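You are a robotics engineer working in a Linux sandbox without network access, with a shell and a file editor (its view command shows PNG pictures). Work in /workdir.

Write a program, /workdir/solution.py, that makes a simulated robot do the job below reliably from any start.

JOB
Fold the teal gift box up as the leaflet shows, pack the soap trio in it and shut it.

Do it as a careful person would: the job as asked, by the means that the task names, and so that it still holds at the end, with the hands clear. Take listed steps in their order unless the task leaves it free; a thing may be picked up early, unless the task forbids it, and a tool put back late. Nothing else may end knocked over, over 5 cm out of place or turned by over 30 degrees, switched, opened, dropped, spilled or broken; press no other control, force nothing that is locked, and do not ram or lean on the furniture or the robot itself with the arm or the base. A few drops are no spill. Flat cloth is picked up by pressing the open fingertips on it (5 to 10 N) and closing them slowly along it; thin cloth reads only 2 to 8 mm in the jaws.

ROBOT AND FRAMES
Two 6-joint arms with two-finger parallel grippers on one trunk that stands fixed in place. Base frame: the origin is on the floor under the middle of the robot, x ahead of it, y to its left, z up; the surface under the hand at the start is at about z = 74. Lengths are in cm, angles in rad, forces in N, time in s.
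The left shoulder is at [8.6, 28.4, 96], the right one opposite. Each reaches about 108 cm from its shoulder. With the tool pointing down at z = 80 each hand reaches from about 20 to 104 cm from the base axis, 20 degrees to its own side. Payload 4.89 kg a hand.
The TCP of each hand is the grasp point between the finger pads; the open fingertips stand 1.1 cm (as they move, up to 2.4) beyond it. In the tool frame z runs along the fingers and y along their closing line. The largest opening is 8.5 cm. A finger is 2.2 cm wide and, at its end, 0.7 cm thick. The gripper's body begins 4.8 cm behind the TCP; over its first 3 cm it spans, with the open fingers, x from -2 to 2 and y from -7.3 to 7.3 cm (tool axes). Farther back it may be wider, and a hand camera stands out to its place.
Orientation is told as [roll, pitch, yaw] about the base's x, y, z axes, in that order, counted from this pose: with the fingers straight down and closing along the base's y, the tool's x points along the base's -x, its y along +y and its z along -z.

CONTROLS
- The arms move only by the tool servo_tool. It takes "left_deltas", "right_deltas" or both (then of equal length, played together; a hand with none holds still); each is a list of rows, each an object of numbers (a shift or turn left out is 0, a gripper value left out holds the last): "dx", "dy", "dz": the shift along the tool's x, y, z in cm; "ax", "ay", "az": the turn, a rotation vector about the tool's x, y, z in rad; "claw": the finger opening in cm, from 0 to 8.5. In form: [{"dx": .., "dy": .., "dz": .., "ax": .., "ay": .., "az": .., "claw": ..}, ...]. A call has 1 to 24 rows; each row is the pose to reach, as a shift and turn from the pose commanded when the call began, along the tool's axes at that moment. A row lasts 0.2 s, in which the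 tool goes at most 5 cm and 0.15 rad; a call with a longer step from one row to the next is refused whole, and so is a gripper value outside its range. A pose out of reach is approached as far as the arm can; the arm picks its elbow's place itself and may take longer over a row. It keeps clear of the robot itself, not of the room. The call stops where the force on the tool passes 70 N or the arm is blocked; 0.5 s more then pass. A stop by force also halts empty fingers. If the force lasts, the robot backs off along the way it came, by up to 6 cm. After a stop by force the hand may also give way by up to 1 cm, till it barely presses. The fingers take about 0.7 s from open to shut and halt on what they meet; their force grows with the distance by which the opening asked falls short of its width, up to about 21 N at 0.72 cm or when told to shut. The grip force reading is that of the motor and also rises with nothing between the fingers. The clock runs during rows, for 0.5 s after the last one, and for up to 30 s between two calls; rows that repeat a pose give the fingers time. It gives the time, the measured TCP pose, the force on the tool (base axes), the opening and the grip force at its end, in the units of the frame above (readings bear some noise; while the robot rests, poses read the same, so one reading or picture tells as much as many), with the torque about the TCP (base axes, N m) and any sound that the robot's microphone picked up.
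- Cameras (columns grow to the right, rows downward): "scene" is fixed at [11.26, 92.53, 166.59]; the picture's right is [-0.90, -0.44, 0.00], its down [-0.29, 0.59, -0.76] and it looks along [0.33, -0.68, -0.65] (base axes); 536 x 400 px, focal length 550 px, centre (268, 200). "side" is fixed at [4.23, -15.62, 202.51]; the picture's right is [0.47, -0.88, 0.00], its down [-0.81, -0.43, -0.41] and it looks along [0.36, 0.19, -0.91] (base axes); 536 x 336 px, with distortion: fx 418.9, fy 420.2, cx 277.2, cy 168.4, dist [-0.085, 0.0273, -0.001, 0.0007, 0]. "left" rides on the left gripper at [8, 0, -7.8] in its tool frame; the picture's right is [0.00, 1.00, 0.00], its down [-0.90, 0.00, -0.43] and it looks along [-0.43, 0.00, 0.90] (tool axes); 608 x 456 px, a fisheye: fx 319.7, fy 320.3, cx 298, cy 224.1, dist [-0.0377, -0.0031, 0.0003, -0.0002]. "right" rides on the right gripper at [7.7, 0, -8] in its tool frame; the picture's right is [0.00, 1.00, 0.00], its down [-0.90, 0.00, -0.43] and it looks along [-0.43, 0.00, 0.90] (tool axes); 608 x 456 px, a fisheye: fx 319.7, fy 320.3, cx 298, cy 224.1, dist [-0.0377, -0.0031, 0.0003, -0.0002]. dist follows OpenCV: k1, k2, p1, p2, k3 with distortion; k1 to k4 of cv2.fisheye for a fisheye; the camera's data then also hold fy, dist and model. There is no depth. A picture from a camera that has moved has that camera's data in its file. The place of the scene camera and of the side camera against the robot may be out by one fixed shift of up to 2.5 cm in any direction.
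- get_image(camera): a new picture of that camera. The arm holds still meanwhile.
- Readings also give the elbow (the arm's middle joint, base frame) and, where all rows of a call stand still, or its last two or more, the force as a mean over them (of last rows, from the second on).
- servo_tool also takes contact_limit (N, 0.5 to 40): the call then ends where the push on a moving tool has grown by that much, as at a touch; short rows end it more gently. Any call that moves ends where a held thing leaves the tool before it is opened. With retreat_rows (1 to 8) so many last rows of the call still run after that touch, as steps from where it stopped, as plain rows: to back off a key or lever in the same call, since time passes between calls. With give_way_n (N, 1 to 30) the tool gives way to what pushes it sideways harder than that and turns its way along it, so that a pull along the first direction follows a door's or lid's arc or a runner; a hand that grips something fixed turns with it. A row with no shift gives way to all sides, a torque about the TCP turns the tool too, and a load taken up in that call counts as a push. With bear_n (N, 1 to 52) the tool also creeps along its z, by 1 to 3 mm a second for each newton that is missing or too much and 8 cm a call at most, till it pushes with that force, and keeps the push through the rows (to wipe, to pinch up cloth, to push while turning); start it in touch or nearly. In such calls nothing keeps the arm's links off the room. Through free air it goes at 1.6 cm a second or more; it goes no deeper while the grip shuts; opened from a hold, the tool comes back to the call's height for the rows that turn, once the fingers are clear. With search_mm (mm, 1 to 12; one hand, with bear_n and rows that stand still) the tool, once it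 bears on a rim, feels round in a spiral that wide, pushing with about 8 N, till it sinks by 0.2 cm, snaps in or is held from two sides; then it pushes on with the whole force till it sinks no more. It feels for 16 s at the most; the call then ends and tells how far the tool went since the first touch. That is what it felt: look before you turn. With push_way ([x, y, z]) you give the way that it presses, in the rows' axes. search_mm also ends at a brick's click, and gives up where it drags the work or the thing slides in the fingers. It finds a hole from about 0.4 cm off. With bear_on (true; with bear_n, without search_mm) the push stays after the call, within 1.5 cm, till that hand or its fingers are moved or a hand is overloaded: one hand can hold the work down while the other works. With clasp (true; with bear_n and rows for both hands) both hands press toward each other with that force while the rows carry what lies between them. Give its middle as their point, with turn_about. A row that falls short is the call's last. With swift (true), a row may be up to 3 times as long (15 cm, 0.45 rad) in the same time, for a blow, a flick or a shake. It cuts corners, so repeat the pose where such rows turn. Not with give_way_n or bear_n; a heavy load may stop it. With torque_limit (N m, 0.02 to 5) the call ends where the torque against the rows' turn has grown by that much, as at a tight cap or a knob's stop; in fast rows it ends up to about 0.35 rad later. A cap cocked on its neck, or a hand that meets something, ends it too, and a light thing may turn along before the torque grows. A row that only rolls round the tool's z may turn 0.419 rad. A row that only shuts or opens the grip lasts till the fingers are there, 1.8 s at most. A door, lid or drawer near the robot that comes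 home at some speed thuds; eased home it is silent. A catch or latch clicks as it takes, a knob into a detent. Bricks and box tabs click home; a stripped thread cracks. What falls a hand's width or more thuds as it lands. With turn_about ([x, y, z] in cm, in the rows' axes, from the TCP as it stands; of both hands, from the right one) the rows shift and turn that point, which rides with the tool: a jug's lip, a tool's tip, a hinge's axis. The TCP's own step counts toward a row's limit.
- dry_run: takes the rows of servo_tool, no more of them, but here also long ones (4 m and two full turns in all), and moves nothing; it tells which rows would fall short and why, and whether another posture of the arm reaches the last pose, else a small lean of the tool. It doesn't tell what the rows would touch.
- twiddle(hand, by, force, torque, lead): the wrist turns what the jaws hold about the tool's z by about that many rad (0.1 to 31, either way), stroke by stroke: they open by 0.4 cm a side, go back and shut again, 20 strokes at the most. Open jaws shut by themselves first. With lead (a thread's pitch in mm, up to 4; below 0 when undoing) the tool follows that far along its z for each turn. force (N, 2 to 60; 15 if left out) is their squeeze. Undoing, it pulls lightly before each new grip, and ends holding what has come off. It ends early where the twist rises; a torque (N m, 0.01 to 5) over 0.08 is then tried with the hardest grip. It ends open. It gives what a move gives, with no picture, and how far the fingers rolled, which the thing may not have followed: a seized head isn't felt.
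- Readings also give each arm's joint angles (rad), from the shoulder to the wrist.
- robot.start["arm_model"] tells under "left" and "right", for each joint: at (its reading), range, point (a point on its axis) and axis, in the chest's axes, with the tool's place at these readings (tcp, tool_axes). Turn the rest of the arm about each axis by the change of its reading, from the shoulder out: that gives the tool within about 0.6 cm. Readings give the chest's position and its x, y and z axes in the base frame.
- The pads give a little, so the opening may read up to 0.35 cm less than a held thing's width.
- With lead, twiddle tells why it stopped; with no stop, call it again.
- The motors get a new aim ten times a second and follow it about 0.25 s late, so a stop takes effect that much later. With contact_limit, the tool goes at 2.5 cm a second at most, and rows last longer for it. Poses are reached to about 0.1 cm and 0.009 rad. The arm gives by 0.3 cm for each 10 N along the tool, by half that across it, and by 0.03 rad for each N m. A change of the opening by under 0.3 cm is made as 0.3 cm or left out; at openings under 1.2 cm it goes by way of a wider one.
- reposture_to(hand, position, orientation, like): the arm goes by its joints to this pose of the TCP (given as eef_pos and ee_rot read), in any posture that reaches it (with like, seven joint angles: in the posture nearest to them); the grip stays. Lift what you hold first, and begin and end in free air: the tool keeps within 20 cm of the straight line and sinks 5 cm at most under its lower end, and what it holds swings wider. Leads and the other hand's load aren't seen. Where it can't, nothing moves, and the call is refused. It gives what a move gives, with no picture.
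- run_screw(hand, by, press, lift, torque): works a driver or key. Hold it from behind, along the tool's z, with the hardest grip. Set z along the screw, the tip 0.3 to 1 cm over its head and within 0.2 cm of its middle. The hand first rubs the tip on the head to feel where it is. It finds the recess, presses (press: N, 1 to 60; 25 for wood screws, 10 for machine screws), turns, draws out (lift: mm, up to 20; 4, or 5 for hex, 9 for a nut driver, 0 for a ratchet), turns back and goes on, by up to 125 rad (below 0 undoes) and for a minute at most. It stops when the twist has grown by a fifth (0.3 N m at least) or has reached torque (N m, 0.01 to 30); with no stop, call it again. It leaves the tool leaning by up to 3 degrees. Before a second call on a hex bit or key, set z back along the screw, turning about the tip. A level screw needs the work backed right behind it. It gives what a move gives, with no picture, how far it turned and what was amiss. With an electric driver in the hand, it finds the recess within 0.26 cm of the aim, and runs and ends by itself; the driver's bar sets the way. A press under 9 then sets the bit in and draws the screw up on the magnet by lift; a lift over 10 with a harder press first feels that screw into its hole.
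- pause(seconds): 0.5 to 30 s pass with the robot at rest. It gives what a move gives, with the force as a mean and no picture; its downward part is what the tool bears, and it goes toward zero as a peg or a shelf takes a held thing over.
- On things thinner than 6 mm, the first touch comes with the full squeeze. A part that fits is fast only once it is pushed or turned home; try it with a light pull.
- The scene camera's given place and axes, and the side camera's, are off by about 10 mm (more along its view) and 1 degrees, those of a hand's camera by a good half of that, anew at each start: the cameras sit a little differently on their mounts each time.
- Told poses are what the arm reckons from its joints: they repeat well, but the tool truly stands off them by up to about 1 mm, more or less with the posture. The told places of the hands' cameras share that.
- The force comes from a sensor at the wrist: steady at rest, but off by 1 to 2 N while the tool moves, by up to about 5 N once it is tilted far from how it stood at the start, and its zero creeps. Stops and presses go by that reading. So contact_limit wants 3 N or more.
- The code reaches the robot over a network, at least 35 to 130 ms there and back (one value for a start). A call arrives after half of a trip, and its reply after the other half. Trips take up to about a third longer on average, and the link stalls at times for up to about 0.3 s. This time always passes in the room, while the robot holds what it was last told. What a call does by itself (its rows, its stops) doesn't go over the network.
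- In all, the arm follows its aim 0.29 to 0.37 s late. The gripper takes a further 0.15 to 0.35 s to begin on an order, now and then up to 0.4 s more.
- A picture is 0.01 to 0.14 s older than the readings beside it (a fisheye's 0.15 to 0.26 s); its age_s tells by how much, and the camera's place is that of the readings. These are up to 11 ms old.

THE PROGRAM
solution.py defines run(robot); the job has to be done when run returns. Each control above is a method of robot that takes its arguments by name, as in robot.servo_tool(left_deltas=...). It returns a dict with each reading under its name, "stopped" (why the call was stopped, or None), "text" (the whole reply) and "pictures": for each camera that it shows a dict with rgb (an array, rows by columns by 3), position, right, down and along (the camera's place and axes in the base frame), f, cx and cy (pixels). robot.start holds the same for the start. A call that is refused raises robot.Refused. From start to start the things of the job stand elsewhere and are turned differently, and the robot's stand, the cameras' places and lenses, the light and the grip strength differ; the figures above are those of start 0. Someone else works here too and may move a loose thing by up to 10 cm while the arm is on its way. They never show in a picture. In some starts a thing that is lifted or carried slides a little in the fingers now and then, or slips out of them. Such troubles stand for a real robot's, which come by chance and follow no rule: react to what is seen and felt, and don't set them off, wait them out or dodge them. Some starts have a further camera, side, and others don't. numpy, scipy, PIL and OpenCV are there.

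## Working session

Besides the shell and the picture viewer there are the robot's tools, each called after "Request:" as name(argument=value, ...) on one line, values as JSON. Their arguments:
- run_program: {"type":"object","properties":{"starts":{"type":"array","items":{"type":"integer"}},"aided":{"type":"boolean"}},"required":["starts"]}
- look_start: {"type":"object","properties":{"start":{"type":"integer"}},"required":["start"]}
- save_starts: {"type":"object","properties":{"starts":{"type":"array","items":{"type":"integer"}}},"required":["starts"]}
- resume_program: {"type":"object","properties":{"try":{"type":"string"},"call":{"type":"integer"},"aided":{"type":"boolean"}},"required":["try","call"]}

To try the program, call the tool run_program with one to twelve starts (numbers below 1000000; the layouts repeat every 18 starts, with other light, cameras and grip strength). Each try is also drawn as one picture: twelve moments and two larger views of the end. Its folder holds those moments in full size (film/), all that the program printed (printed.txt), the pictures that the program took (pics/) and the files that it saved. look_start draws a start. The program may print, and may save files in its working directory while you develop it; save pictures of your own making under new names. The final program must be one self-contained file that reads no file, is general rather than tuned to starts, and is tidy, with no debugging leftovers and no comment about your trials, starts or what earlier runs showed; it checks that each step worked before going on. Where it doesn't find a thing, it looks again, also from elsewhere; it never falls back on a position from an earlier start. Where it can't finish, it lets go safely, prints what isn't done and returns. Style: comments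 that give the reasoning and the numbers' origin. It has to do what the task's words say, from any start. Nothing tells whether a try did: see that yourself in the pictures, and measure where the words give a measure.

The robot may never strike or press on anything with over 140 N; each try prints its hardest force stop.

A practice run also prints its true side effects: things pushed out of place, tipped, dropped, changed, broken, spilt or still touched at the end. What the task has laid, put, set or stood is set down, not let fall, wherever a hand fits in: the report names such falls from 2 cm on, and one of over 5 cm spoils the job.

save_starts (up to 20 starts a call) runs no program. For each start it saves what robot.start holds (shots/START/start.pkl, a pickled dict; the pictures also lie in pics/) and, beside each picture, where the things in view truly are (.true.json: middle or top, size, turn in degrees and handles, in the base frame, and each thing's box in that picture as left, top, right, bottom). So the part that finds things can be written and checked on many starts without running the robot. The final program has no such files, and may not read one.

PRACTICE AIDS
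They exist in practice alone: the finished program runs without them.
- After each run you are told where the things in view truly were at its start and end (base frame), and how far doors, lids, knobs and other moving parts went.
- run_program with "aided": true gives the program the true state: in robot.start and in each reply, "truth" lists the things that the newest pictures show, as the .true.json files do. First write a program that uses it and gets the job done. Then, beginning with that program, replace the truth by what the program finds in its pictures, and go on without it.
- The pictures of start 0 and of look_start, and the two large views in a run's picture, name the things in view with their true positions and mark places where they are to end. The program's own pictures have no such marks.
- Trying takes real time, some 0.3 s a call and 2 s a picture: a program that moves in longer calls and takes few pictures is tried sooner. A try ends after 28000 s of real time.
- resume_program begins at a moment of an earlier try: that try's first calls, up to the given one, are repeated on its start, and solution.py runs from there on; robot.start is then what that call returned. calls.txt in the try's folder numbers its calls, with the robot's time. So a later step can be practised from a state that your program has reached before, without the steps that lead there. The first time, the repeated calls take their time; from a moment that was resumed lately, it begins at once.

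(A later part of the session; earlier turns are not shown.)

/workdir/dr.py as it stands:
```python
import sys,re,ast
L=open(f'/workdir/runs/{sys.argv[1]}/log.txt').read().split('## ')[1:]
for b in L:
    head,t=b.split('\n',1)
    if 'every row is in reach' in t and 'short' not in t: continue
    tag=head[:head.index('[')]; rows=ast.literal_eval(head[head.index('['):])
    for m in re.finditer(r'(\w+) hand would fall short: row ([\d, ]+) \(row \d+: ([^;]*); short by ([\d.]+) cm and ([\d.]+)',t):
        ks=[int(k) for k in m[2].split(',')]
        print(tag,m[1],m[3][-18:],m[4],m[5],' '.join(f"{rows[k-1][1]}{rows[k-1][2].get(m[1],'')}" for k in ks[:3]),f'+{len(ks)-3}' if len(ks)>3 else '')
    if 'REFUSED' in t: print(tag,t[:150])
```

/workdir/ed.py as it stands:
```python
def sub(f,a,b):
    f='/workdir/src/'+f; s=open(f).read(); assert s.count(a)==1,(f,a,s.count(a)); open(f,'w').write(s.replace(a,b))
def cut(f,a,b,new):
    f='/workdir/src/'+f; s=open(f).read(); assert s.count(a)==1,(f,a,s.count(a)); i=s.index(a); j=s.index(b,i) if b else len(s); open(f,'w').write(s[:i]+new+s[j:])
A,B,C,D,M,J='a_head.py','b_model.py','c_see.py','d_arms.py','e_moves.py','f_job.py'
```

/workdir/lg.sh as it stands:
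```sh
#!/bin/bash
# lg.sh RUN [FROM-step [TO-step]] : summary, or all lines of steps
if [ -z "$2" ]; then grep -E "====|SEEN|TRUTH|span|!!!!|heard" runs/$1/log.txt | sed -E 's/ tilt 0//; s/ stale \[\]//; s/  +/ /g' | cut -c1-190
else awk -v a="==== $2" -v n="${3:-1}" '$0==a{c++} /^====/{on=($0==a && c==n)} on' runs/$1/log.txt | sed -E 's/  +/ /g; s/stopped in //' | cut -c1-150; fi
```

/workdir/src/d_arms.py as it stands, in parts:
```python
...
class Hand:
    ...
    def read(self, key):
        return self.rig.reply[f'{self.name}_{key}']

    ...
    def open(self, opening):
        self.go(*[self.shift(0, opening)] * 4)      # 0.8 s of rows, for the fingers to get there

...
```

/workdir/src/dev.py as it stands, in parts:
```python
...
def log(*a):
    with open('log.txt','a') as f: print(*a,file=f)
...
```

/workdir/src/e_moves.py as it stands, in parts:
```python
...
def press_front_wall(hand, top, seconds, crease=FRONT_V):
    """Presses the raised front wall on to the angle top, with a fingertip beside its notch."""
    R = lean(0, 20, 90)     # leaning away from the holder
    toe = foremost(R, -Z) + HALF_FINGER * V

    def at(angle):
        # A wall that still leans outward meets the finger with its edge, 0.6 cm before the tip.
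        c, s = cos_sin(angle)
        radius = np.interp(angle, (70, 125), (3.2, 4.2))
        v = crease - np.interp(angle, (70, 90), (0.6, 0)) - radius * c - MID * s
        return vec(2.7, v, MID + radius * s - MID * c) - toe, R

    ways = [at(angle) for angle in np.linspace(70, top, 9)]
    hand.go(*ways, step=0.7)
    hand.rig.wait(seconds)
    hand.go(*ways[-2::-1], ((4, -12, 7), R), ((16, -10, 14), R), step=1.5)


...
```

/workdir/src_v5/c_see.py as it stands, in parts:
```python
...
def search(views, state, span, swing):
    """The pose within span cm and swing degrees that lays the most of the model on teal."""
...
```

Request:
run_program(starts=[315], aided=true)

```text
start 315: the program ran to its end; ended at 3 s after 54 calls; force stops 0; side effects: none; picture: runs/080_start315/film.png
truly, at the start (base frame, cm): teal gift box middle [36.3, 22.0, 74.1], turned -64.0 degrees; soap trio middle [41.3, -13.3, 75.4], turned -110.0 degrees; teal gift box inside top [36.7, 22.1, 74.3], turned -64.0 degrees; teal gift box right inner wall middle [44.2, 5.9, 74.1], turned to 0.0 degrees (shut 90.0, open 0.0); teal gift box left lid wing middle [46.8, 38.3, 74.1], turned to 0.0 degrees (shut 90.0, open 0.0); teal gift box right wall top middle [42.9, 8.5, 74.1], turned to 0.0 degrees (shut 90.0, open 0.0); leaflet middle [75.9, 16.1, 87.3], turned -97.0 degrees; teal gift box right back ear middle [48.7, 15.2, 74.1], turned to 0.0 degrees (shut 90.0, open 0.0); teal gift box tuck flap middle [58.1, 32.6, 74.1], turned to -0.0 degrees (shut 90.0, open 0.0); teal gift box right outer wall middle [41.6, 11.2, 74.1], turned to -0.0 degrees (shut 90.0, open 0.0); teal gift box right lid wing middle [55.6, 20.1, 74.1], turned to 0.0 degrees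 (shut 90.0, open 0.0); teal gift box lid middle [51.1, 29.2, 74.1], turned to -0.0 degrees (shut 90.0, open 0.0); teal gift box left back ear middle [38.6, 35.8, 74.1], turned to 0.0 degrees (shut 90.0, open 0.0); teal gift box right front ear middle [34.0, 8.1, 74.1], turned to -0.0 degrees (shut 90.0, open 0.0); teal gift box back wall middle [43.8, 25.6, 74.1], turned to -0.0 degrees (shut 90.0, open 0.0); teal gift box left inner wall middle [28.5, 38.1, 74.1], turned to 0.0 degrees (shut 90.0, open 0.0)
truly, at the end (base frame, cm): teal gift box middle [36.3, 22.0, 74.1], turned -64.0 degrees; soap trio middle [41.3, -13.3, 75.4], turned -110.0 degrees; teal gift box inside top [36.7, 22.1, 74.3], turned -64.0 degrees; teal gift box right inner wall middle [44.2, 5.9, 74.1], turned to 0.0 degrees (shut 90.0, open 0.0); teal gift box left lid wing middle [46.8, 38.3, 74.1], turned to 0.0 degrees (shut 90.0, open 0.0); teal gift box right wall top middle [42.9, 8.5, 74.1], turned to 0.0 degrees (shut 90.0, open 0.0); leaflet middle [75.9, 16.1, 87.3], turned -97.0 degrees; teal gift box right back ear middle [48.7, 15.2, 74.1], turned to 0.0 degrees (shut 90.0, open 0.0); teal gift box tuck flap middle [58.1, 32.6, 74.1], turned to -0.0 degrees (shut 90.0, open 0.0); teal gift box right outer wall middle [41.6, 11.2, 74.1], turned to -0.0 degrees (shut 90.0, open 0.0); teal gift box right lid wing middle [55.6, 20.1, 74.1], turned to 0.0 degrees (shut 90.0, open 0.0); teal gift box lid middle [51.1, 29.2, 74.1], turned to -0.0 degrees (shut 90.0, open 0.0); teal gift box left back ear middle [38.6, 35.8, 74.1], turned to 0.0 degrees (shut 90.0, open 0.0); teal gift box right front ear middle [34.0, 8.1, 74.1], turned to -0.0 degrees (shut 90.0, open 0.0); teal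 gift box back wall middle [43.8, 25.6, 74.1], turned to -0.0 degrees (shut 90.0, open 0.0); teal gift box left inner wall middle [28.5, 38.1, 74.1], turned to 0.0 degrees (shut 90.0, open 0.0)
truly, parts that move: teal gift box right inner wall turns from 90 (shut) to 0 (open) degrees: 0 at the start, 0 to 0 on the way, 0 at the end; teal gift box left lid wing turns from 90 (shut) to 0 (open) degrees: 0 at the start, 0 to 0 on the way, 0 at the end; teal gift box right wall top turns from 90 (shut) to 0 (open) degrees: 0 at the start, 0 to 0 on the way, 0 at the end; teal gift box right back ear turns from 90 (shut) to 0 (open) degrees: 0 at the start, 0 to 0 on the way, 0 at the end; teal gift box tuck flap turns from 90 (shut) to 0 (open) degrees: -0 at the start, -0 to -0 on the way, -0 at the end; teal gift box right outer wall turns from 90 (shut) to 0 (open) degrees: -0 at the start, -0 to -0 on the way, -0 at the end; teal gift box right lid wing turns from 90 (shut) to 0 (open) degrees: 0 at the start, 0 to 0 on the way, 0 at the end; teal gift box lid turns from 90 (shut) to 0 (open) degrees: -0 at the start, -0 to -0 on the way, -0 at the end
```

```bash
cd /workdir; python3 dr.py $(ls runs | tail -1) | cut -c1-190; ./mk.py "shove={'left side wall':(-7,4,-8),'pack soap':(5,-6,10),'right wing':(4,8,-12)}"; grep -n "^SHOVE" solution.py
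```

```text
32,2.5,-85 back 14  left t the robot's body 0.9 0.0 pin:639[17.5, -0.0, 3.1] raise_back_wall:824 raise_back_wall:824 +1
32,2.5,-85 back 28  left t the robot's body 1.6 0.052 raise_back_wall:824 raise_back_wall:824 raise_back_wall:824 +8
32,-2.5,-95 front 14  right t the robot's body 5.4 0.0 press_front_wall:746[16.0, -10.0, 14.0] unpin:654 pictures:1090[19.0, -6.5, 18.5] 
63.5,-7.5,-85 tuckh 0  right s at the shoulder) 1.1 0.0 scoop:1558[2.0, 28.5, 8.4] scoop:1558[2.0, 28.5, 2.4] 
1535:SHOVE={'left side wall':(-7,4,-8),'pack soap':(5,-6,10),'right wing':(4,8,-12)}
```

```bash
cd /workdir; python3 - <<'E'
from ed import *
sub(M,"((4, -12, 7), R), ((16, -10, 14), R), step=1.5)","((4, -12, 7), R), ((16, -6, 14), R), step=1.5)")
E
./mk.py "shove={'left side wall':(-7,4,-8),'pack soap':(5,-6,10),'right wing':(4,8,-12)}"
```

```text
(no output)
```

Request:
run_program(starts=[315,308,317], aided=true)

```text
start 315: the program ran to its end; ended at 1342 s after 727 calls; force stops 1, the hardest at 70 N; side effects: none; picture: runs/081_start315/film.png
truly, at the start (base frame, cm): teal gift box middle [36.3, 22.0, 74.1], turned -64.0 degrees; soap trio middle [41.3, -13.3, 75.4], turned -110.0 degrees; teal gift box inside top [36.7, 22.1, 74.3], turned -64.0 degrees; teal gift box right inner wall middle [44.2, 5.9, 74.1], turned to 0.0 degrees (shut 90.0, open 0.0); teal gift box left lid wing middle [46.8, 38.3, 74.1], turned to 0.0 degrees (shut 90.0, open 0.0); teal gift box right wall top middle [42.9, 8.5, 74.1], turned to 0.0 degrees (shut 90.0, open 0.0); leaflet middle [75.9, 16.1, 87.3], turned -97.0 degrees; teal gift box right back ear middle [48.7, 15.2, 74.1], turned to 0.0 degrees (shut 90.0, open 0.0); teal gift box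 tuck flap middle [58.1, 32.6, 74.1], turned to -0.0 degrees (shut 90.0, open 0.0); teal gift box right outer wall middle [41.6, 11.2, 74.1], turned to -0.0 degrees (shut 90.0, open 0.0); teal gift box right lid wing middle [55.6, 20.1, 74.1], turned to 0.0 degrees (shut 90.0, open 0.0); teal gift box lid middle [51.1, 29.2, 74.1], turned to -0.0 degrees (shut 90.0, open 0.0); teal gift box left back ear middle [38.6, 35.8, 74.1], turned to 0.0 degrees (shut 90.0, open 0.0); teal gift box right front ear middle [34.0, 8.1, 74.1], turned to -0.0 degrees (shut 90.0, open 0.0); teal gift box back wall middle [43.8, 25.6, 74.1], turned to -0.0 degrees (shut 90.0, open 0.0); teal gift box left inner wall middle [28.5, 38.1, 74.1], turned to 0.0 degrees (shut 90.0, open 0.0)
truly, at the end (base frame, cm): teal gift box middle [38.8, 0.2, 74.1], turned -89.0 degrees; soap trio middle [37.1, -0.5, 75.7], turned -81.0 degrees; teal gift box inside top [39.2, 0.2, 74.3], turned -89.0 degrees; teal gift box left wall top middle [38.7, 9.2, 79.4], turned to 91.9 degrees (shut 90.0, open 0.0); teal gift box right wall top middle [38.9, -8.8, 79.4], turned to 90.9 degrees (shut 90.0, open 0.0); teal gift box left lid wing middle [38.5, 8.0, 78.8], turned to 100.9 degrees (shut 90.0, open 0.0); teal gift box right lid wing middle [38.7, -7.8, 78.8], turned to 97.3 degrees (shut 90.0, open 0.0); teal gift box left outer wall middle [38.7, 9.5, 76.8], turned to 89.5 degrees (shut 90.0, open 0.0); teal gift box right outer wall middle [38.9, -9.2, 76.8], turned to 89.5 degrees (shut 90.0, open 0.0); teal gift box left front ear middle [35.5, 9.2, 76.7], turned to 89.5 degrees (shut 90.0, open 0.0); teal gift box right front ear middle [35.7, -8.9, 76.7], turned to 89.5 degrees (shut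 90.0, open 0.0); teal gift box left inner wall middle [38.7, 8.8, 76.8], turned to 87.3 degrees (shut 90.0, open 0.0); teal gift box right inner wall middle [38.9, -8.4, 76.8], turned to 88.3 degrees (shut 90.0, open 0.0); teal gift box left back ear middle [41.8, 9.3, 76.7], turned to 89.5 degrees (shut 90.0, open 0.0); teal gift box right back ear middle [42.1, -8.8, 76.7], turned to 89.5 degrees (shut 90.0, open 0.0); teal gift box lid middle [39.1, 0.2, 80.6], turned to 77.8 degrees (shut 90.0, open 0.0)
truly, parts that move: teal gift box right inner wall turns from 90 (shut) to 0 (open) degrees: 0 at the start, 0 to 106.9 on the way, 88.3 at the end; teal gift box left lid wing turns from 90 (shut) to 0 (open) degrees: 0 at the start, -0.5 to 172 on the way, 100.9 at the end; teal gift box right wall top turns from 90 (shut) to 0 (open) degrees: 0 at the start, -0.3 to 103.3 on the way, 90.9 at the end; teal gift box right back ear turns from 90 (shut) to 0 (open) degrees: 0 at the start, -55 to 154 on the way, 89.5 at the end; teal gift box tuck flap turns from 90 (shut) to 0 (open) degrees: -0 at the start, -28 to 118.6 on the way, 98 at the end; teal gift box right outer wall turns from 90 (shut) to 0 (open) degrees: -0 at the start, -0.1 to 90 on the way, 89.5 at the end; teal gift box right lid wing turns from 90 (shut) to 0 (open) degrees: 0 at the start, -0.4 to 166.5 on the way, 97.3 at the end; teal gift box lid turns from 90 (shut) to 0 (open) degrees: -0 at the start, -44.4 to 78.3 on the way, 77.8 at the end
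slide box: stopped in row 7 (right hand): the force on the tool passed its limit at 70 N (the readings are from after the stop); the commanded pose is now the measured one
slide box: something is in the way of the sliding fingers
slide box: something is in the way of the sliding fingers
slide box: something is in the way of the sliding fingers
slide box: something is in the way of the sliding fingers
slide box: something is in the way of the sliding fingers
slide box: something is in the way of the sliding fingers
left side wall: the fingers did not get astride the side wall
pack soap: the box has been moved
right wing: the fingers did not get astride the side wall
result shut lid
find box, set soap aside, slide box x10, calibrate, front wall, raise tuck flap, back wall x2, right ears, left ears, square walls, right side wall, left side wall x2, drag box x3, open lid, pack soap x2, tuck flap, right wing x2, left wing, shut lid x6

start 308: the program ran to its end; ended at 1226 s after 664 calls; force stops 0; side effects: none; picture: runs/081_start308/film.png
truly, at the start (base frame, cm): teal gift box middle [31.6, 16.9, 74.1], turned -99.0 degrees; soap trio middle [42.2, -14.7, 75.4], turned 129.0 degrees; teal gift box inside top [32.0, 16.9, 74.3], turned -99.0 degrees; teal gift box left lid wing middle [49.5, 24.4, 74.1], turned to 0.0 degrees (shut 90.0, open 0.0); teal gift box right lid wing middle [46.5, 4.4, 74.1], turned to 0.0 degrees (shut 90.0, open 0.0); teal gift box left back ear middle [41.4, 27.0, 74.1], turned to 0.0 degrees (shut 90.0, open 0.0); leaflet middle [78.1, 14.4, 87.3], turned -90.0 degrees; teal gift box tuck flap middle [55.6, 13.3, 74.1], turned to -0.0 degrees (shut 90.0, open 0.0); teal gift box right back ear middle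 [38.0, 4.4, 74.1], turned to 0.0 degrees (shut 90.0, open 0.0); teal gift box left inner wall middle [34.3, 34.6, 74.1], turned to 0.0 degrees (shut 90.0, open 0.0); teal gift box lid middle [47.9, 14.5, 74.1], turned to -0.0 degrees (shut 90.0, open 0.0); teal gift box left wall top middle [33.9, 31.7, 74.1], turned to 0.0 degrees (shut 90.0, open 0.0); teal gift box left outer wall middle [33.4, 28.8, 74.1], turned to -0.0 degrees (shut 90.0, open 0.0); teal gift box right inner wall middle [29.0, -0.8, 74.1], turned to 0.0 degrees (shut 90.0, open 0.0); teal gift box right wall top middle [29.4, 2.1, 74.1], turned to 0.0 degrees (shut 90.0, open 0.0); teal gift box back wall middle [39.9, 15.7, 74.1], turned to -0.0 degrees (shut 90.0, open 0.0)
truly, at the end (base frame, cm): teal gift box middle [42.5, -0.1, 74.1], turned -91.0 degrees; soap trio middle [41.3, -0.5, 75.7], turned 94.0 degrees; teal gift box inside top [42.9, -0.1, 74.3], turned -91.0 degrees; teal gift box right wall top middle [42.4, -9.1, 79.4], turned to 94.8 degrees (shut 90.0, open 0.0); teal gift box left wall top middle [42.6, 8.9, 79.4], turned to 94.8 degrees (shut 90.0, open 0.0); teal gift box right outer wall middle [42.3, -9.4, 76.8], turned to 89.5 degrees (shut 90.0, open 0.0); teal gift box left outer wall middle [42.6, 9.3, 76.8], turned to 89.5 degrees (shut 90.0, open 0.0); teal gift box right front ear middle [39.1, -9.0, 76.7], turned to 89.5 degrees (shut 90.0, open 0.0); teal gift box left front ear middle [39.4, 9.0, 76.7], turned to 89.5 degrees (shut 90.0, open 0.0); teal gift box right lid wing middle [42.4, -8.0, 77.3], turned to 96.7 degrees (shut 90.0, open 0.0); teal gift box right inner wall middle [42.4, -8.8, 76.8], turned to 85.6 degrees (shut 90.0, open 0.0);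 teal gift box left inner wall middle [42.6, 8.6, 76.8], turned to 85.5 degrees (shut 90.0, open 0.0); teal gift box left lid wing middle [42.6, 7.8, 77.3], turned to 100.9 degrees (shut 90.0, open 0.0); teal gift box right back ear middle [45.5, -9.1, 76.6], turned to 89.5 degrees (shut 90.0, open 0.0); teal gift box left back ear middle [45.7, 8.9, 76.6], turned to 89.5 degrees (shut 90.0, open 0.0); teal gift box lid middle [42.5, -0.1, 79.2], turned to 91.1 degrees (shut 90.0, open 0.0)
truly, parts that move: teal gift box left lid wing turns from 90 (shut) to 0 (open) degrees: 0 at the start, -0.7 to 172 on the way, 100.9 at the end; teal gift box right lid wing turns from 90 (shut) to 0 (open) degrees: 0 at the start, -0.8 to 165.1 on the way, 96.7 at the end; teal gift box left back ear turns from 90 (shut) to 0 (open) degrees: 0 at the start, -56 to 156.2 on the way, 89.5 at the end; teal gift box tuck flap turns from 90 (shut) to 0 (open) degrees: -0 at the start, -27.5 to 118.6 on the way, 88.4 at the end; teal gift box right back ear turns from 90 (shut) to 0 (open) degrees: 0 at the start, -56 to 155.9 on the way, 89.5 at the end; teal gift box left inner wall turns from 90 (shut) to 0 (open) degrees: 0 at the start, -19.7 to 108.3 on the way, 85.5 at the end; teal gift box lid turns from 90 (shut) to 0 (open) degrees: -0 at the start, -43.6 to 91.1 on the way, 91.1 at the end; teal gift box left wall top turns from 90 (shut) to 0 (open) degrees: 0 at the start, -0.4 to 123.8 on the way, 94.8 at the end
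slide box: something is in the way of the sliding fingers
slide box: something is in the way of the sliding fingers
slide box: something is in the way of the sliding fingers
slide box: something is in the way of the sliding fingers
slide box: something is in the way of the sliding fingers
slide box: something is in the way of the sliding fingers
slide box: something is in the way of the sliding fingers
slide box: something is in the way of the sliding fingers
left side wall: the fingers did not get astride the side wall
pack soap: the soap could not be gripped
pack soap: the soap has slid in the fingers
right wing: the fingers did not get astride the side wall
result None
find box, set soap aside, slide box x10, calibrate, front wall, raise tuck flap, back wall x2, right ears, left ears, square walls, right side wall, left side wall x2, drag box x3, open lid, pack soap x3, tuck flap, right wing x2, left wing, shut lid

start 317: the program ran to its end; ended at 1186 s after 611 calls; force stops 4, the hardest at 80 N; side effects: none; picture: runs/081_start317/film.png
truly, at the start (base frame, cm): teal gift box middle [31.5, 12.4, 74.1], turned -97.0 degrees; soap trio middle [41.8, -17.0, 75.4], turned 92.0 degrees; teal gift box inside top [31.9, 12.3, 74.3], turned -97.0 degrees; leaflet middle [72.3, 18.8, 87.3], turned -79.0 degrees; teal gift box right lid wing middle [46.7, 0.4, 74.1], turned to 0.0 degrees (shut 90.0, open 0.0); teal gift box tuck flap middle [55.5, 9.5, 74.1], turned to -0.0 degrees (shut 90.0, open 0.0); teal gift box right back ear middle [38.2, 0.0, 74.1], turned to 0.0 degrees (shut 90.0, open 0.0); teal gift box lid middle [47.8, 10.4, 74.1], turned to -0.0 degrees (shut 90.0, open 0.0); teal gift box right inner wall middle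 [29.3, -5.4, 74.1], turned to 0.0 degrees (shut 90.0, open 0.0); teal gift box back wall middle [39.8, 11.4, 74.1], turned to -0.0 degrees (shut 90.0, open 0.0); teal gift box right wall top middle [29.7, -2.5, 74.1], turned to 0.0 degrees (shut 90.0, open 0.0); teal gift box right outer wall middle [30.1, 0.5, 74.1], turned to -0.0 degrees (shut 90.0, open 0.0); teal gift box left lid wing middle [49.2, 20.4, 74.1], turned to 0.0 degrees (shut 90.0, open 0.0); teal gift box left back ear middle [41.0, 22.8, 74.1], turned to 0.0 degrees (shut 90.0, open 0.0)
truly, at the end (base frame, cm): teal gift box middle [41.9, 0.4, 74.1], turned -90.0 degrees; soap trio middle [40.5, -0.1, 75.7], turned 96.0 degrees; teal gift box inside top [42.3, 0.4, 74.3], turned -90.0 degrees; teal gift box right wall top middle [41.9, -8.6, 79.4], turned to 94.8 degrees (shut 90.0, open 0.0); teal gift box left wall top middle [41.9, 9.4, 79.4], turned to 94.8 degrees (shut 90.0, open 0.0); teal gift box right outer wall middle [41.9, -8.9, 76.8], turned to 89.5 degrees (shut 90.0, open 0.0); teal gift box right front ear middle [38.7, -8.6, 76.7], turned to 89.5 degrees (shut 90.0, open 0.0); teal gift box left outer wall middle [41.9, 9.8, 76.8], turned to 89.5 degrees (shut 90.0, open 0.0); teal gift box left front ear middle [38.7, 9.4, 76.7], turned to 89.5 degrees (shut 90.0, open 0.0); teal gift box right lid wing middle [41.9, -7.5, 77.4], turned to 99.3 degrees (shut 90.0, open 0.0); teal gift box right inner wall middle [41.9, -8.3, 76.8], turned to 85.6 degrees (shut 90.0, open 0.0); teal gift box left inner wall middle [41.9, 9.1, 76.8], turned to 85.6 degrees (shut 90.0, open 0.0); teal gift box left lid wing middle [41.9, 8.2, 77.4], turned to 101.1 degrees (shut 90.0, open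 0.0); teal gift box right back ear middle [45.0, -8.6, 76.6], turned to 89.5 degrees (shut 90.0, open 0.0); teal gift box left back ear middle [45.0, 9.4, 76.6], turned to 89.5 degrees (shut 90.0, open 0.0); teal gift box lid middle [41.9, 0.4, 79.3], turned to 90.9 degrees (shut 90.0, open 0.0)
truly, parts that move: teal gift box right lid wing turns from 90 (shut) to 0 (open) degrees: 0 at the start, -0.9 to 170.2 on the way, 99.3 at the end; teal gift box tuck flap turns from 90 (shut) to 0 (open) degrees: -0 at the start, -24.8 to 119.1 on the way, 88.6 at the end; teal gift box right back ear turns from 90 (shut) to 0 (open) degrees: 0 at the start, -44.4 to 155.9 on the way, 89.5 at the end; teal gift box lid turns from 90 (shut) to 0 (open) degrees: -0 at the start, -44.3 to 90.9 on the way, 90.9 at the end; teal gift box right inner wall turns from 90 (shut) to 0 (open) degrees: 0 at the start, -8.8 to 108.9 on the way, 85.6 at the end; teal gift box back wall turns from 90 (shut) to 0 (open) degrees: -0 at the start, -0 to 152 on the way, 91.4 at the end; teal gift box right wall top turns from 90 (shut) to 0 (open) degrees: 0 at the start, -0.3 to 112.9 on the way, 94.8 at the end; teal gift box right outer wall turns from 90 (shut) to 0 (open) degrees: -0 at the start, -0.2 to 90.2 on the way, 89.5 at the end
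slide box: stopped in row 6 (left hand): the force on the tool passed its limit at 70 N (the readings are from after the stop); the commanded pose is now the measured one
slide box: stopped in row 6 (left hand): the force on the tool passed its limit at 70 N (the readings are from after the stop); the commanded pose is now the measured one
slide box: stopped in row 8 (left hand): the force on the tool passed its limit at 80 N (the readings are from after the stop); the commanded pose is now the measured one
slide box: stopped in row 5 (left hand): the force on the tool passed its limit at 70 N (the readings are from after the stop); the commanded pose is now the measured one
left side wall: the fingers did not get astride the side wall
pack soap: the box has been moved
right wing: the fingers did not get astride the side wall
result None
find box, set soap aside, slide box x6, calibrate, front wall, raise tuck flap, back wall x2, right ears, left ears, square walls, right side wall, left side wall x2, drag box x3, open lid, pack soap x2, tuck flap, right wing x2, left wing, shut lid
```

```bash
cd /workdir; for r in 081_start315 081_start308 081_start317; do echo "#### $r"; python3 - $r <<'E'
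import sys,re
t=open(f'runs/{sys.argv[1]}/log.txt').read()
for p in t.split('==== ')[1:]:
    name=p.split('\n')[0]
    tr=re.findall(r'TRUTH +(.*)',p)
    if not tr: continue
    s=tr[-1]; m=re.search(r'soap \((.*?\], [-\d.]+)',s)
    a=' '.join(re.findall(r'(?:back|lid|tuck|Rw|Lw)=-?\d+',s))
    print(f'{name:16}',s[:s.index(')')+1],a,m[1] if m and name in('pack soap','drag box','tuck flap','right wing','left wing','shut lid') else '','!!' if '!!!!' in p else '')
E
done; ./lg.sh 081_start315 "slide box" 2 | cut -c1-200 | head -12;  ./lg.sh 081_start315 "slide box" 3 | cut -c1-200 | head -6
```

```text
#### 081_start315
find box         (36.29 21.95 -64.1)   
set soap aside   (36.30 21.96 -64.0)   
slide box        (34.11 0.50 -91.9)   
calibrate        (34.11 0.50 -91.9)   
front wall       (33.63 0.74 -91.6)   
raise tuck flap  (34.36 0.86 -91.5)   
back wall        (34.60 0.73 -91.2)   
slide box        (36.23 0.53 -90.9)   !!
slide box        (39.60 0.00 -89.4)   
back wall        (39.60 0.03 -89.4) back=80  
right ears       (39.70 0.23 -89.4) back=93  
left ears        (39.67 0.07 -89.1) back=83  
square walls     (38.90 0.00 -91.2) back=82  
slide box        (38.93 0.03 -91.5) back=82  !!
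slide box        (38.93 0.03 -91.5) back=82  !!
slide box        (38.93 0.00 -91.5) back=82  !!
slide box        (38.93 0.03 -91.5) back=82  !!
slide box        (38.93 0.03 -91.5) back=82  !!
slide box        (38.93 0.07 -91.5) back=82  !!
slide box        (40.63 -0.03 -90.3) back=82  
right side wall  (40.67 0.07 -90.3) back=86  
left side wall   (33.43 9.73 -95.3) back=88  !!
drag box         (40.97 0.10 -90.3) back=88 [36.6, -29.5, 75.4], -180.0 
left side wall   (41.00 0.30 -90.0) back=88  
open lid         (41.00 0.33 -90.0) back=89 tuck=-7  
pack soap        (46.17 -3.40 -86.6) back=89 lid=-19 tuck=-7 [40.7, -19.6, 75.4], -90.0 !!
drag box         (40.90 0.07 -90.0) back=89 lid=-19 tuck=-7 [40.7, -19.6, 75.4], -90.0 
pack soap        (40.90 0.07 -90.0) back=89 lid=-19 tuck=-7 [40.5, 0.1, 75.7], -89.0 
tuck flap        (40.97 0.03 -90.3) back=89 lid=-19 tuck=69 [40.6, 0.1, 75.7], -90.0 
right wing       (44.93 8.03 -102.0) back=91 lid=-7 tuck=69 [43.1, 7.3, 75.7], -92.0 !!
drag box         (40.93 0.13 -90.3) back=91 lid=-7 tuck=69 [39.3, -1.0, 75.7], -81.0 
right wing       (41.10 0.17 -90.0) back=90 lid=-7 tuck=68 Rw=97 [39.5, -0.9, 75.7], -81.0 
left wing        (41.03 0.30 -89.7) back=89 lid=-10 tuck=68 Lw=101 Rw=97 [39.5, -0.4, 75.7], -81.0 
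shut lid         (38.83 0.20 -89.1) back=89 lid=76 tuck=68 Lw=101 Rw=97 [37.1, -0.5, 75.7], -81.0 
shut lid         (38.83 0.20 -89.1) back=89 lid=77 tuck=68 Lw=101 Rw=97 [37.1, -0.5, 75.7], -81.0 
shut lid         (38.83 0.20 -89.1) back=89 lid=77 tuck=68 Lw=101 Rw=97 [37.1, -0.5, 75.7], -81.0 
shut lid         (38.80 0.20 -89.4) back=89 lid=78 tuck=68 Lw=101 Rw=97 [37.1, -0.5, 75.7], -81.0 
shut lid         (38.80 0.20 -89.4) back=89 lid=78 tuck=68 Lw=101 Rw=97 [37.1, -0.5, 75.7], -81.0 
shut lid         (38.80 0.20 -89.4) back=89 lid=78 tuck=68 Lw=101 Rw=97 [37.1, -0.5, 75.7], -81.0 
#### 081_start308
find box         (31.62 16.92 -98.7)   
set soap aside   (31.62 16.91 -98.7)   
slide box        (37.28 1.74 -88.7)   
calibrate        (37.28 1.73 -88.8)   
front wall       (36.71 1.96 -88.7)   
raise tuck flap  (37.36 2.11 -88.5)   
back wall        (37.57 2.10 -88.5)   
slide box        (40.70 0.90 -90.0)   
back wall        (40.70 0.90 -90.0) back=80  
right ears       (40.73 0.93 -89.7) back=93  
left ears        (40.77 0.90 -89.7) back=84  
square walls     (39.97 0.90 -92.2) back=84  
slide box        (40.00 0.87 -92.4) back=84  !!
slide box        (40.00 0.87 -92.4) back=84  !!
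slide box        (40.00 0.87 -92.4) back=84  !!
slide box        (40.00 0.87 -92.4) back=84  !!
slide box        (40.00 0.90 -92.5) back=84  !!
slide box        (40.07 0.80 -92.2) back=84  !!
slide box        (40.03 0.80 -92.2) back=84  !!
slide box        (40.10 0.80 -91.8) back=84  !!
right side wall  (40.07 0.80 -91.5) back=90  
left side wall   (33.33 7.10 -99.0) back=90  !!
drag box         (41.87 -0.03 -89.7) back=90 [40.3, -29.5, 75.4], 0.0 
left side wall   (42.10 0.20 -90.0) back=90  
open lid         (42.20 0.10 -90.0) back=90 tuck=-7  
pack soap        (47.10 -5.90 -80.1) back=90 lid=-20 tuck=-7 [33.5, -26.9, 75.4], 0.0 !!
drag box         (42.10 -0.03 -90.0) back=90 lid=-20 tuck=-7 [33.5, -26.9, 75.4], 0.0 
pack soap        (42.10 -0.03 -90.0) back=90 lid=-19 tuck=-7 [41.6, -21.6, 75.4], 90.0 !!
pack soap        (42.10 -0.03 -90.0) back=89 lid=-19 tuck=-7 [41.7, -0.1, 75.7], 90.0 
tuck flap        (42.13 -0.17 -90.3) back=89 lid=-19 tuck=69 [41.8, -0.2, 75.7], 90.0 
right wing       (46.27 7.80 -102.7) back=90 lid=-7 tuck=69 [45.1, 7.4, 75.7], 82.0 !!
drag box         (42.00 0.03 -90.0) back=90 lid=-7 tuck=69 [41.0, -0.7, 75.7], 95.0 
right wing       (42.03 -0.07 -90.3) back=90 lid=-7 tuck=62 Rw=97 [41.0, -0.8, 75.7], 95.0 
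left wing        (42.30 -0.03 -90.6) back=89 lid=-10 tuck=62 Lw=101 Rw=97 [41.3, -0.5, 75.7], 94.0 
shut lid         (42.47 -0.07 -90.9) back=89 lid=91 tuck=62 Lw=101 Rw=97 [41.3, -0.5, 75.7], 94.0 
#### 081_start317
find box         (31.50 12.40 -96.8)   
set soap aside   (31.50 12.41 -96.8)   
slide box        (34.08 0.50 -86.9)   
calibrate        (34.08 0.50 -86.9)   
front wall       (33.56 0.63 -86.6)   
raise tuck flap  (34.30 0.87 -86.3)   
back wall        (34.50 0.77 -86.3) tuck=2  
slide box        (35.10 0.70 -86.3) tuck=2  !!
slide box        (35.83 0.60 -86.0) tuck=2  !!
slide box        (38.13 0.50 -87.2) tuck=2  !!
slide box        (38.93 0.30 -87.2) tuck=2  !!
slide box        (40.60 0.00 -88.2) tuck=2  
back wall        (40.53 0.00 -88.5) back=79 tuck=2  
right ears       (40.60 0.07 -88.2) back=91 tuck=2  
left ears        (40.60 0.03 -88.2) back=82 tuck=2  
square walls     (39.93 0.03 -90.3) back=82 tuck=2  
right side wall  (39.93 0.03 -90.3) back=92 tuck=2  
left side wall   (33.20 6.03 -98.0) back=91 tuck=2  !!
drag box         (41.47 0.00 -90.3) back=91 tuck=2 [37.2, -29.5, 75.4], -1.0 
left side wall   (41.47 0.40 -89.7) back=91 tuck=2  
open lid         (41.40 0.47 -90.0) back=91 tuck=-5  
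pack soap        (46.57 -3.13 -87.2) back=89 lid=-19 tuck=-5 [41.0, -19.2, 75.4], 90.0 !!
drag box         (41.40 -0.07 -90.0) back=89 lid=-19 tuck=-5 [41.0, -19.2, 75.4], 90.0 
pack soap        (41.40 -0.07 -90.0) back=89 lid=-19 tuck=-5 [41.0, 0.0, 75.7], 90.0 
tuck flap        (41.47 -0.10 -90.3) back=89 lid=-19 tuck=69 [41.1, -0.1, 75.7], 90.0 
right wing       (45.37 8.03 -102.0) back=90 lid=-6 tuck=69 [43.8, 7.2, 75.7], 84.0 !!
drag box         (41.53 0.13 -89.7) back=90 lid=-6 tuck=69 [40.3, -1.0, 75.7], 97.0 
right wing       (41.53 0.17 -89.7) back=90 lid=-6 tuck=67 Rw=99 [40.3, -1.0, 75.7], 97.0 
left wing        (41.53 0.43 -89.7) back=89 lid=-8 tuck=67 Lw=101 Rw=99 [40.3, -0.1, 75.7], 96.0 
shut lid         (41.90 0.40 -90.0) back=89 lid=91 tuck=67 Lw=101 Rw=99 [40.5, -0.1, 75.7], 96.0 
==== slide box
 [146] slide:1237 l p=[11.94 0.23 12.55] F=[ 0.2 -0.9 1. ] w=0.0 r p=[12. -0.28 12.62] F=[ 0.9 -0.8 0.3] w=0.0 
 [147] slide:1238 l p=[11.98 0.23 3.28] F=[-0.1 0.4 -0.1] w=0.0 r p=[12. -0.26 3.32] F=[-0.2 0. 0.9] w=0.0 
 [148] slide:1244 l p=[11.74 2.72 2.66] F=[0.1 0.8 0.8] w=0.0 r p=[12.33 2.43 2.66] F=[-1.1 -2.4 3.4] w=0.0 row 7 (right hand): the force on the tool 
!!!! Setback('row 7 (right hand): the force on the tool passed its limit at 70 N (the readings are from after the stop); the commanded pose is n
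 [149] withdraw:663 l p=[11.74 2.62 2.66] F=[ 0.5 0.1 -0.4] w=0.0 
 [150] withdraw:665 l p=[11.65 2.69 24.05] F=[-0.1 -0.3 -0.8] w=0.0 
 [151] withdraw:663 r p=[12.32 2.41 2.66] F=[-0.1 -0.8 0. ] w=0.0 
 [152] withdraw:665 r p=[12.29 2.43 23.96] F=[ 0.4 0.1 -0.8] w=0.0 
 [153] pictures:1090 l p=[22.06 -2.99 22.95] F=[0.8 0.7 0.4] w=0.0 r p=[21.94 -2.93 23.04] F=[-0.7 -0.3 0.3] w=0.0 
[157] t=285 SEEN (36.30 0.56 -90.8) front=89 back=84 Lfe=-21 Lbe=-30 Rfe=-21 Rbe=-31 agree 0.95 soap [ 36.59 -29.64 179.93 0.97]
 TRUTH (36.23 0.53 -90.9) front=89 Lfe=-22 Lbe=-28 Rfe=-22 Rbe=-28 tilt 0 soap ([36.6, -29.5, 75.4], -180.0) stale ['back', 'front', 'lid']
==== slide box
 [158] slide:1237 l p=[11.94 0.09 12.65] F=[-0.6 -0.6 0.6] w=0.0 r p=[12.03 -0.22 12.53] F=[ 0.4 -0.6 0.1] w=0.0 
 [159] slide:1238 l p=[11.94 0.14 3.29] F=[0.2 0.2 0. ] w=0.0 r p=[12.01 -0.22 3.23] F=[ 0.2 0.8 -0.4] w=0.0 
 [160] slide:1244 l p=[11.48 4.93 2.66] F=[ 0.8 -5.2 11.1] w=0.0 r p=[12.59 5.33 2.64] F=[-1.4 -4.9 10.6] w=0.0 
 [161] slide:1245 l p=[11.47 4.9 12.33] F=[-0.4 0.1 -1.1] w=0.0 r p=[12.68 5.44 12.35] F=[-0.3 -0.3 -0.5] w=0.0 
 [162] pictures:1090 l p=[21.95 -3.04 23.04] F=[ 0.5 -0.2 0. ] w=0.0 r p=[21.94 -3.01 23.01] F=[0. 0. 0.3] w=0.0 
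```

```bash
cd /workdir; ./lg.sh 081_start315 "drag box" 3 | cut -c1-200 | head -12; ./lg.sh 081_start315 "right wing" 1 | cut -c1-200 | head -12;  ./lg.sh 081_start315 "shut lid" 1 | cut -c1-220 | head -22; ./lg.sh 081_start308 "pack soap" 1 | cut -c1-200 | head -12;  ./lg.sh 081_start308 "pack soap" 2 | cut -c1-200 | head -16
```

```text
==== drag box
 [586] hold_wall:679 r p=[ 8.95 -3.17 11.44] F=[0.8 0.2 0.2] w=3.01 
 [587] hold_wall:680 r p=[ 8.96 -3.19 5.68] F=[-0.4 0.3 0.8] w=3.01 
 [588] hold_wall:683 r p=[ 8.95 -3.2 5.66] F=[ 0.5 0.4 -0.4] w=0.96 
 [589] hold_wall:684 r p=[ 8.94 -3.19 5.66] F=[ 1.2 -0.8 5.2] w=0.96 
 [590] drag:1254 r p=[ 8.86 -3.17 5.66] F=[-2.4 0.2 2.8] w=0.96 
 [591] leave_wall:689 r p=[20.02 -5.1 17.88] F=[-0.2 -0.4 -0.8] w=0.0 
 [592] pictures:1090 l p=[21.96 -2.98 23.02] F=[0.7 0.8 0.6] w=0.0 r p=[22.03 -3.02 23.06] F=[-0. -0.1 -0.4] w=0.0 
[596] t=1074 SEEN (40.97 0.13 -90.1) front=90 back=90 lid=-6 tuck=68 Lfe=90 Lbe=90 Lo=90 Lt=93 Li=87 Rfe=90 Rbe=90 Ro=90 Rt=93 Ri=87 agree 0.85 soap [
 TRUTH (40.93 0.13 -90.3) front=90 back=91 lid=-7 tuck=69 Lfe=90 Lbe=90 Lo=90 Lt=91 Li=88 Rfe=90 Rbe=90 Ro=90 Rt=91 Ri=88 tilt 0 soap ([39.3, -1.0, 75
==== right wing
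 [572] hold_wall:679 l p=[ 8.92 -3.29 11.32] F=[0.5 0.8 0.4] w=3.01 
 [573] hold_wall:680 l p=[ 8.95 -3.18 7.75] F=[-0.1 0.3 0.7] w=3.01 row 5 (left hand): the force on the tool changed by as much as was asked; the c
!!!! Setback('the fingers did not get astride the side wall')
 [574] withdraw:663 l p=[ 8.95 -3.18 7.75] F=[-0.4 -0.1 0.4] w=4.99 
 [575] withdraw:665 l p=[ 9.01 -3.23 24.08] F=[-0.6 -0.1 -0.7] w=4.99 
 [576] pictures:1090 l p=[22.01 -2.96 22.97] F=[ 0.2 -0.2 1. ] w=0.0 r p=[22.04 -2.97 22.99] F=[ 0.7 -0.5 0.6] w=0.0 
 [581] pictures:1090 l p=[21.92 -2.96 22.98] F=[-0.1 -0.3 -0.4] w=0.0 r p=[21.95 -3.05 22.99] F=[-0.3 0.2 -0.1] w=0.0 
[585] t=1054 SEEN (45.01 8.04 -101.7) front=90 back=90 lid=-6 tuck=68 Lfe=90 Lbe=90 Lo=90 Lt=93 Li=87 Rfe=90 Rbe=90 Ro=90 Rt=93 Ri=87 agree 0.81 soap 
 TRUTH (44.93 8.03 -102.0) front=90 back=91 lid=-7 tuck=69 Lfe=90 Lbe=90 Lo=90 Lt=91 Li=88 Rfe=90 Rbe=90 Ro=90 Rt=91 Ri=89 tilt 0 soap ([43.1, 7.3, 75
==== shut lid
 [631] shut_lid:1030 r p=[ 1.45 9.84 19.91] F=[-1.5 -1.3 -0.2] w=5.05 
 [632] shut_lid:1034 r p=[ 1.53 9.18 18.01] F=[-0.3 0.3 -0.2] w=5.05 
 [633] shut_lid:1034 r p=[ 1.55 6.92 17.08] F=[-0.7 0.2 1. ] w=4.37 
 [634] shut_lid:1034 r p=[ 1.58 6.13 16.55] F=[0. 0.8 1.1] w=3.84 
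 [635] shut_lid:1034 r p=[ 1.4 5.55 16.71] F=[0. 0. 1.5] w=3.35 row 2 (right hand): the held thing left the tool; the commanded pose is now the
 [636] shut_lid:1034 r p=[ 1.37 5.46 16.55] F=[-0.1 0.1 3.8] w=3.41 
 [637] shut_lid:1035 r p=[ 0.02 -3.17 11.98] F=[0.5 2.3 2.7] w=3.47 
 [638] shut_lid:1035 r p=[ 0. -4.91 8.74] F=[0.1 1.2 3.1] w=3.44 
 [639] shut_lid:1039 r p=[-0.04 -5.3 7.41] F=[0.2 3.7 7.3] w=6.17 
 [641] shut_lid:1042 r p=[-0.02 -5.37 9.14] F=[1.3 1.8 0. ] w=5.64 
 [642] shut_lid:1043 r p=[-0. -5.37 17.09] F=[1.8 2.4 0. ] w=5.64 
 [643] pictures:1090 l p=[16.98 -1. 14. ] F=[0.6 0.2 0.7] w=0.0 r p=[17. -0.98 14.05] F=[-2.2 -2.3 -0.4] w=0.0 
 [648] pictures:1090 l p=[22.02 -2.95 22.99] F=[-1.3 -0.5 -1.3] w=0.0 r p=[22. -2.97 23.03] F=[1.5 1.3 1.1] w=0.0 
[652] t=1184 SEEN (38.78 0.08 -88.9) front=90 back=90 lid=78 tuck=93 Lfe=90 Lbe=90 Lw=103 Lo=90 Lt=93 Li=87 Rfe=90 Rbe=90 Rw=98 Ro=90 Rt=93 Ri=87 agre
 TRUTH (38.83 0.20 -89.1) front=90 back=89 lid=76 tuck=68 Lfe=90 Lbe=90 Lw=101 Lo=90 Lt=92 Li=87 Rfe=90 Rbe=90 Rw=97 Ro=90 Rt=91 Ri=88 tilt 0 soap ([3
==== pack soap
 [484] grip_soap:1288 r p=[-0.03 -0.01 15.04] F=[-0.1 -1.2 1.2] w=8.47 
 [487] grip_soap:1295 r p=[-0.13 -0.06 9.03] F=[-0. 0.2 -0.9] w=6.79 
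 [488] grip_soap:1296 r p=[0.02 0.03 4.49] F=[-0.4 0.6 1.5] w=6.79 row 7 (right hand): the force on the tool changed by as much as was asked; the 
!!!! Setback('the soap could not be gripped')
 [489] withdraw:663 r p=[0.03 0.04 4.5 ] F=[ 0.1 -0.5 -0.1] w=8.47 
 [490] withdraw:665 r p=[ 0.08 -0.03 24.02] F=[-0.3 0.2 -0.2] w=8.47 
 [491] pictures:1090 l p=[22.05 -3.04 23.02] F=[0.2 0.6 0.6] w=0.0 r p=[22.03 -2.94 23.05] F=[-0.6 0.4 0.5] w=0.0 
 [496] pictures:1090 l p=[21.97 -2.98 22.93] F=[ 0.1 -0.6 -0.1] w=0.0 r p=[22.01 -2.97 23.03] F=[0.5 0. 0.2] w=0.0 
[500] t=923 SEEN (47.09 -5.94 -80.2) front=90 back=90 lid=-20 tuck=-6 Lfe=90 Lbe=90 Lo=90 Lt=93 Li=87 Rfe=90 Rbe=90 Ro=90 Rt=93 Ri=87 agree 0.91 soap 
 TRUTH (47.10 -5.90 -80.1) front=89 back=90 lid=-20 tuck=-7 Lfe=90 Lbe=90 Lo=90 Lt=95 Li=86 Rfe=90 Rbe=90 Ro=90 Rt=95 Ri=86 tilt 0 soap ([33.5, -26.9,
==== pack soap
 [512] grip_soap:1288 r p=[-0.01 0.02 14.99] F=[-0.8 0.1 -0.3] w=8.52 
 [515] grip_soap:1295 r p=[-0.01 0.02 9. ] F=[ 0.6 0.4 -0.2] w=6.79 
 [516] grip_soap:1296 r p=[0.02 0.01 3.01] F=[ 0.2 -0.1 0.5] w=6.79 
 [517] grip_soap:1298 r p=[ 0.02 -0. 3.01] F=[0.4 0.8 2.5] w=5.4 
 [518] grip_soap:1301 r p=[ 0.06 -0. 4.17] F=[-0.3 -1.2 -1.8] w=5.4 
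 [519] pack_soap:1337 r p=[19.99 -0.46 4.15] F=[-0.2 -1.2 5.4] w=5.4 
 [520] pack_soap:1340 r p=[19.98 -0.46 4.16] F=[-0.3 -1.3 1.5] w=5.4 row 3 (right hand): the force on the tool changed by as much as was asked; the 
!!!! Setback('the soap has slid in the fingers')
 [521] set_soap_down:1314 r p=[19.99 -0.46 4.15] F=[-0.1 -1.9 6.8] w=5.4 
 [522] set_soap_down:1315 r p=[19.97 -0.45 4.15] F=[ 0.4 -0.3 1.6] w=5.4 row 4 (right hand): the force on the tool changed by as much as was asked; th
 [523] set_soap_down:1319 r p=[19.98 -0.46 4.15] F=[-0.2 0.4 0.3] w=6.31 
 [524] set_soap_down:1321 r p=[20.04 -0.55 16.24] F=[-0.1 0.8 0.5] w=8.52 
 [527] withdraw:663 r p=[20.04 -0.54 16.24] F=[ 0.1 0. -0.1] w=8.52 
 [528] withdraw:665 r p=[20.07 -0.53 23.99] F=[ 0.1 -0.7 0.3] w=8.52 
 [529] pictures:1090 l p=[22.01 -3.02 23.01] F=[0.1 0.2 0.1] w=0.0 r p=[22.06 -3.03 23. ] F=[-0.3 0.6 -0.8] w=0.0 
```

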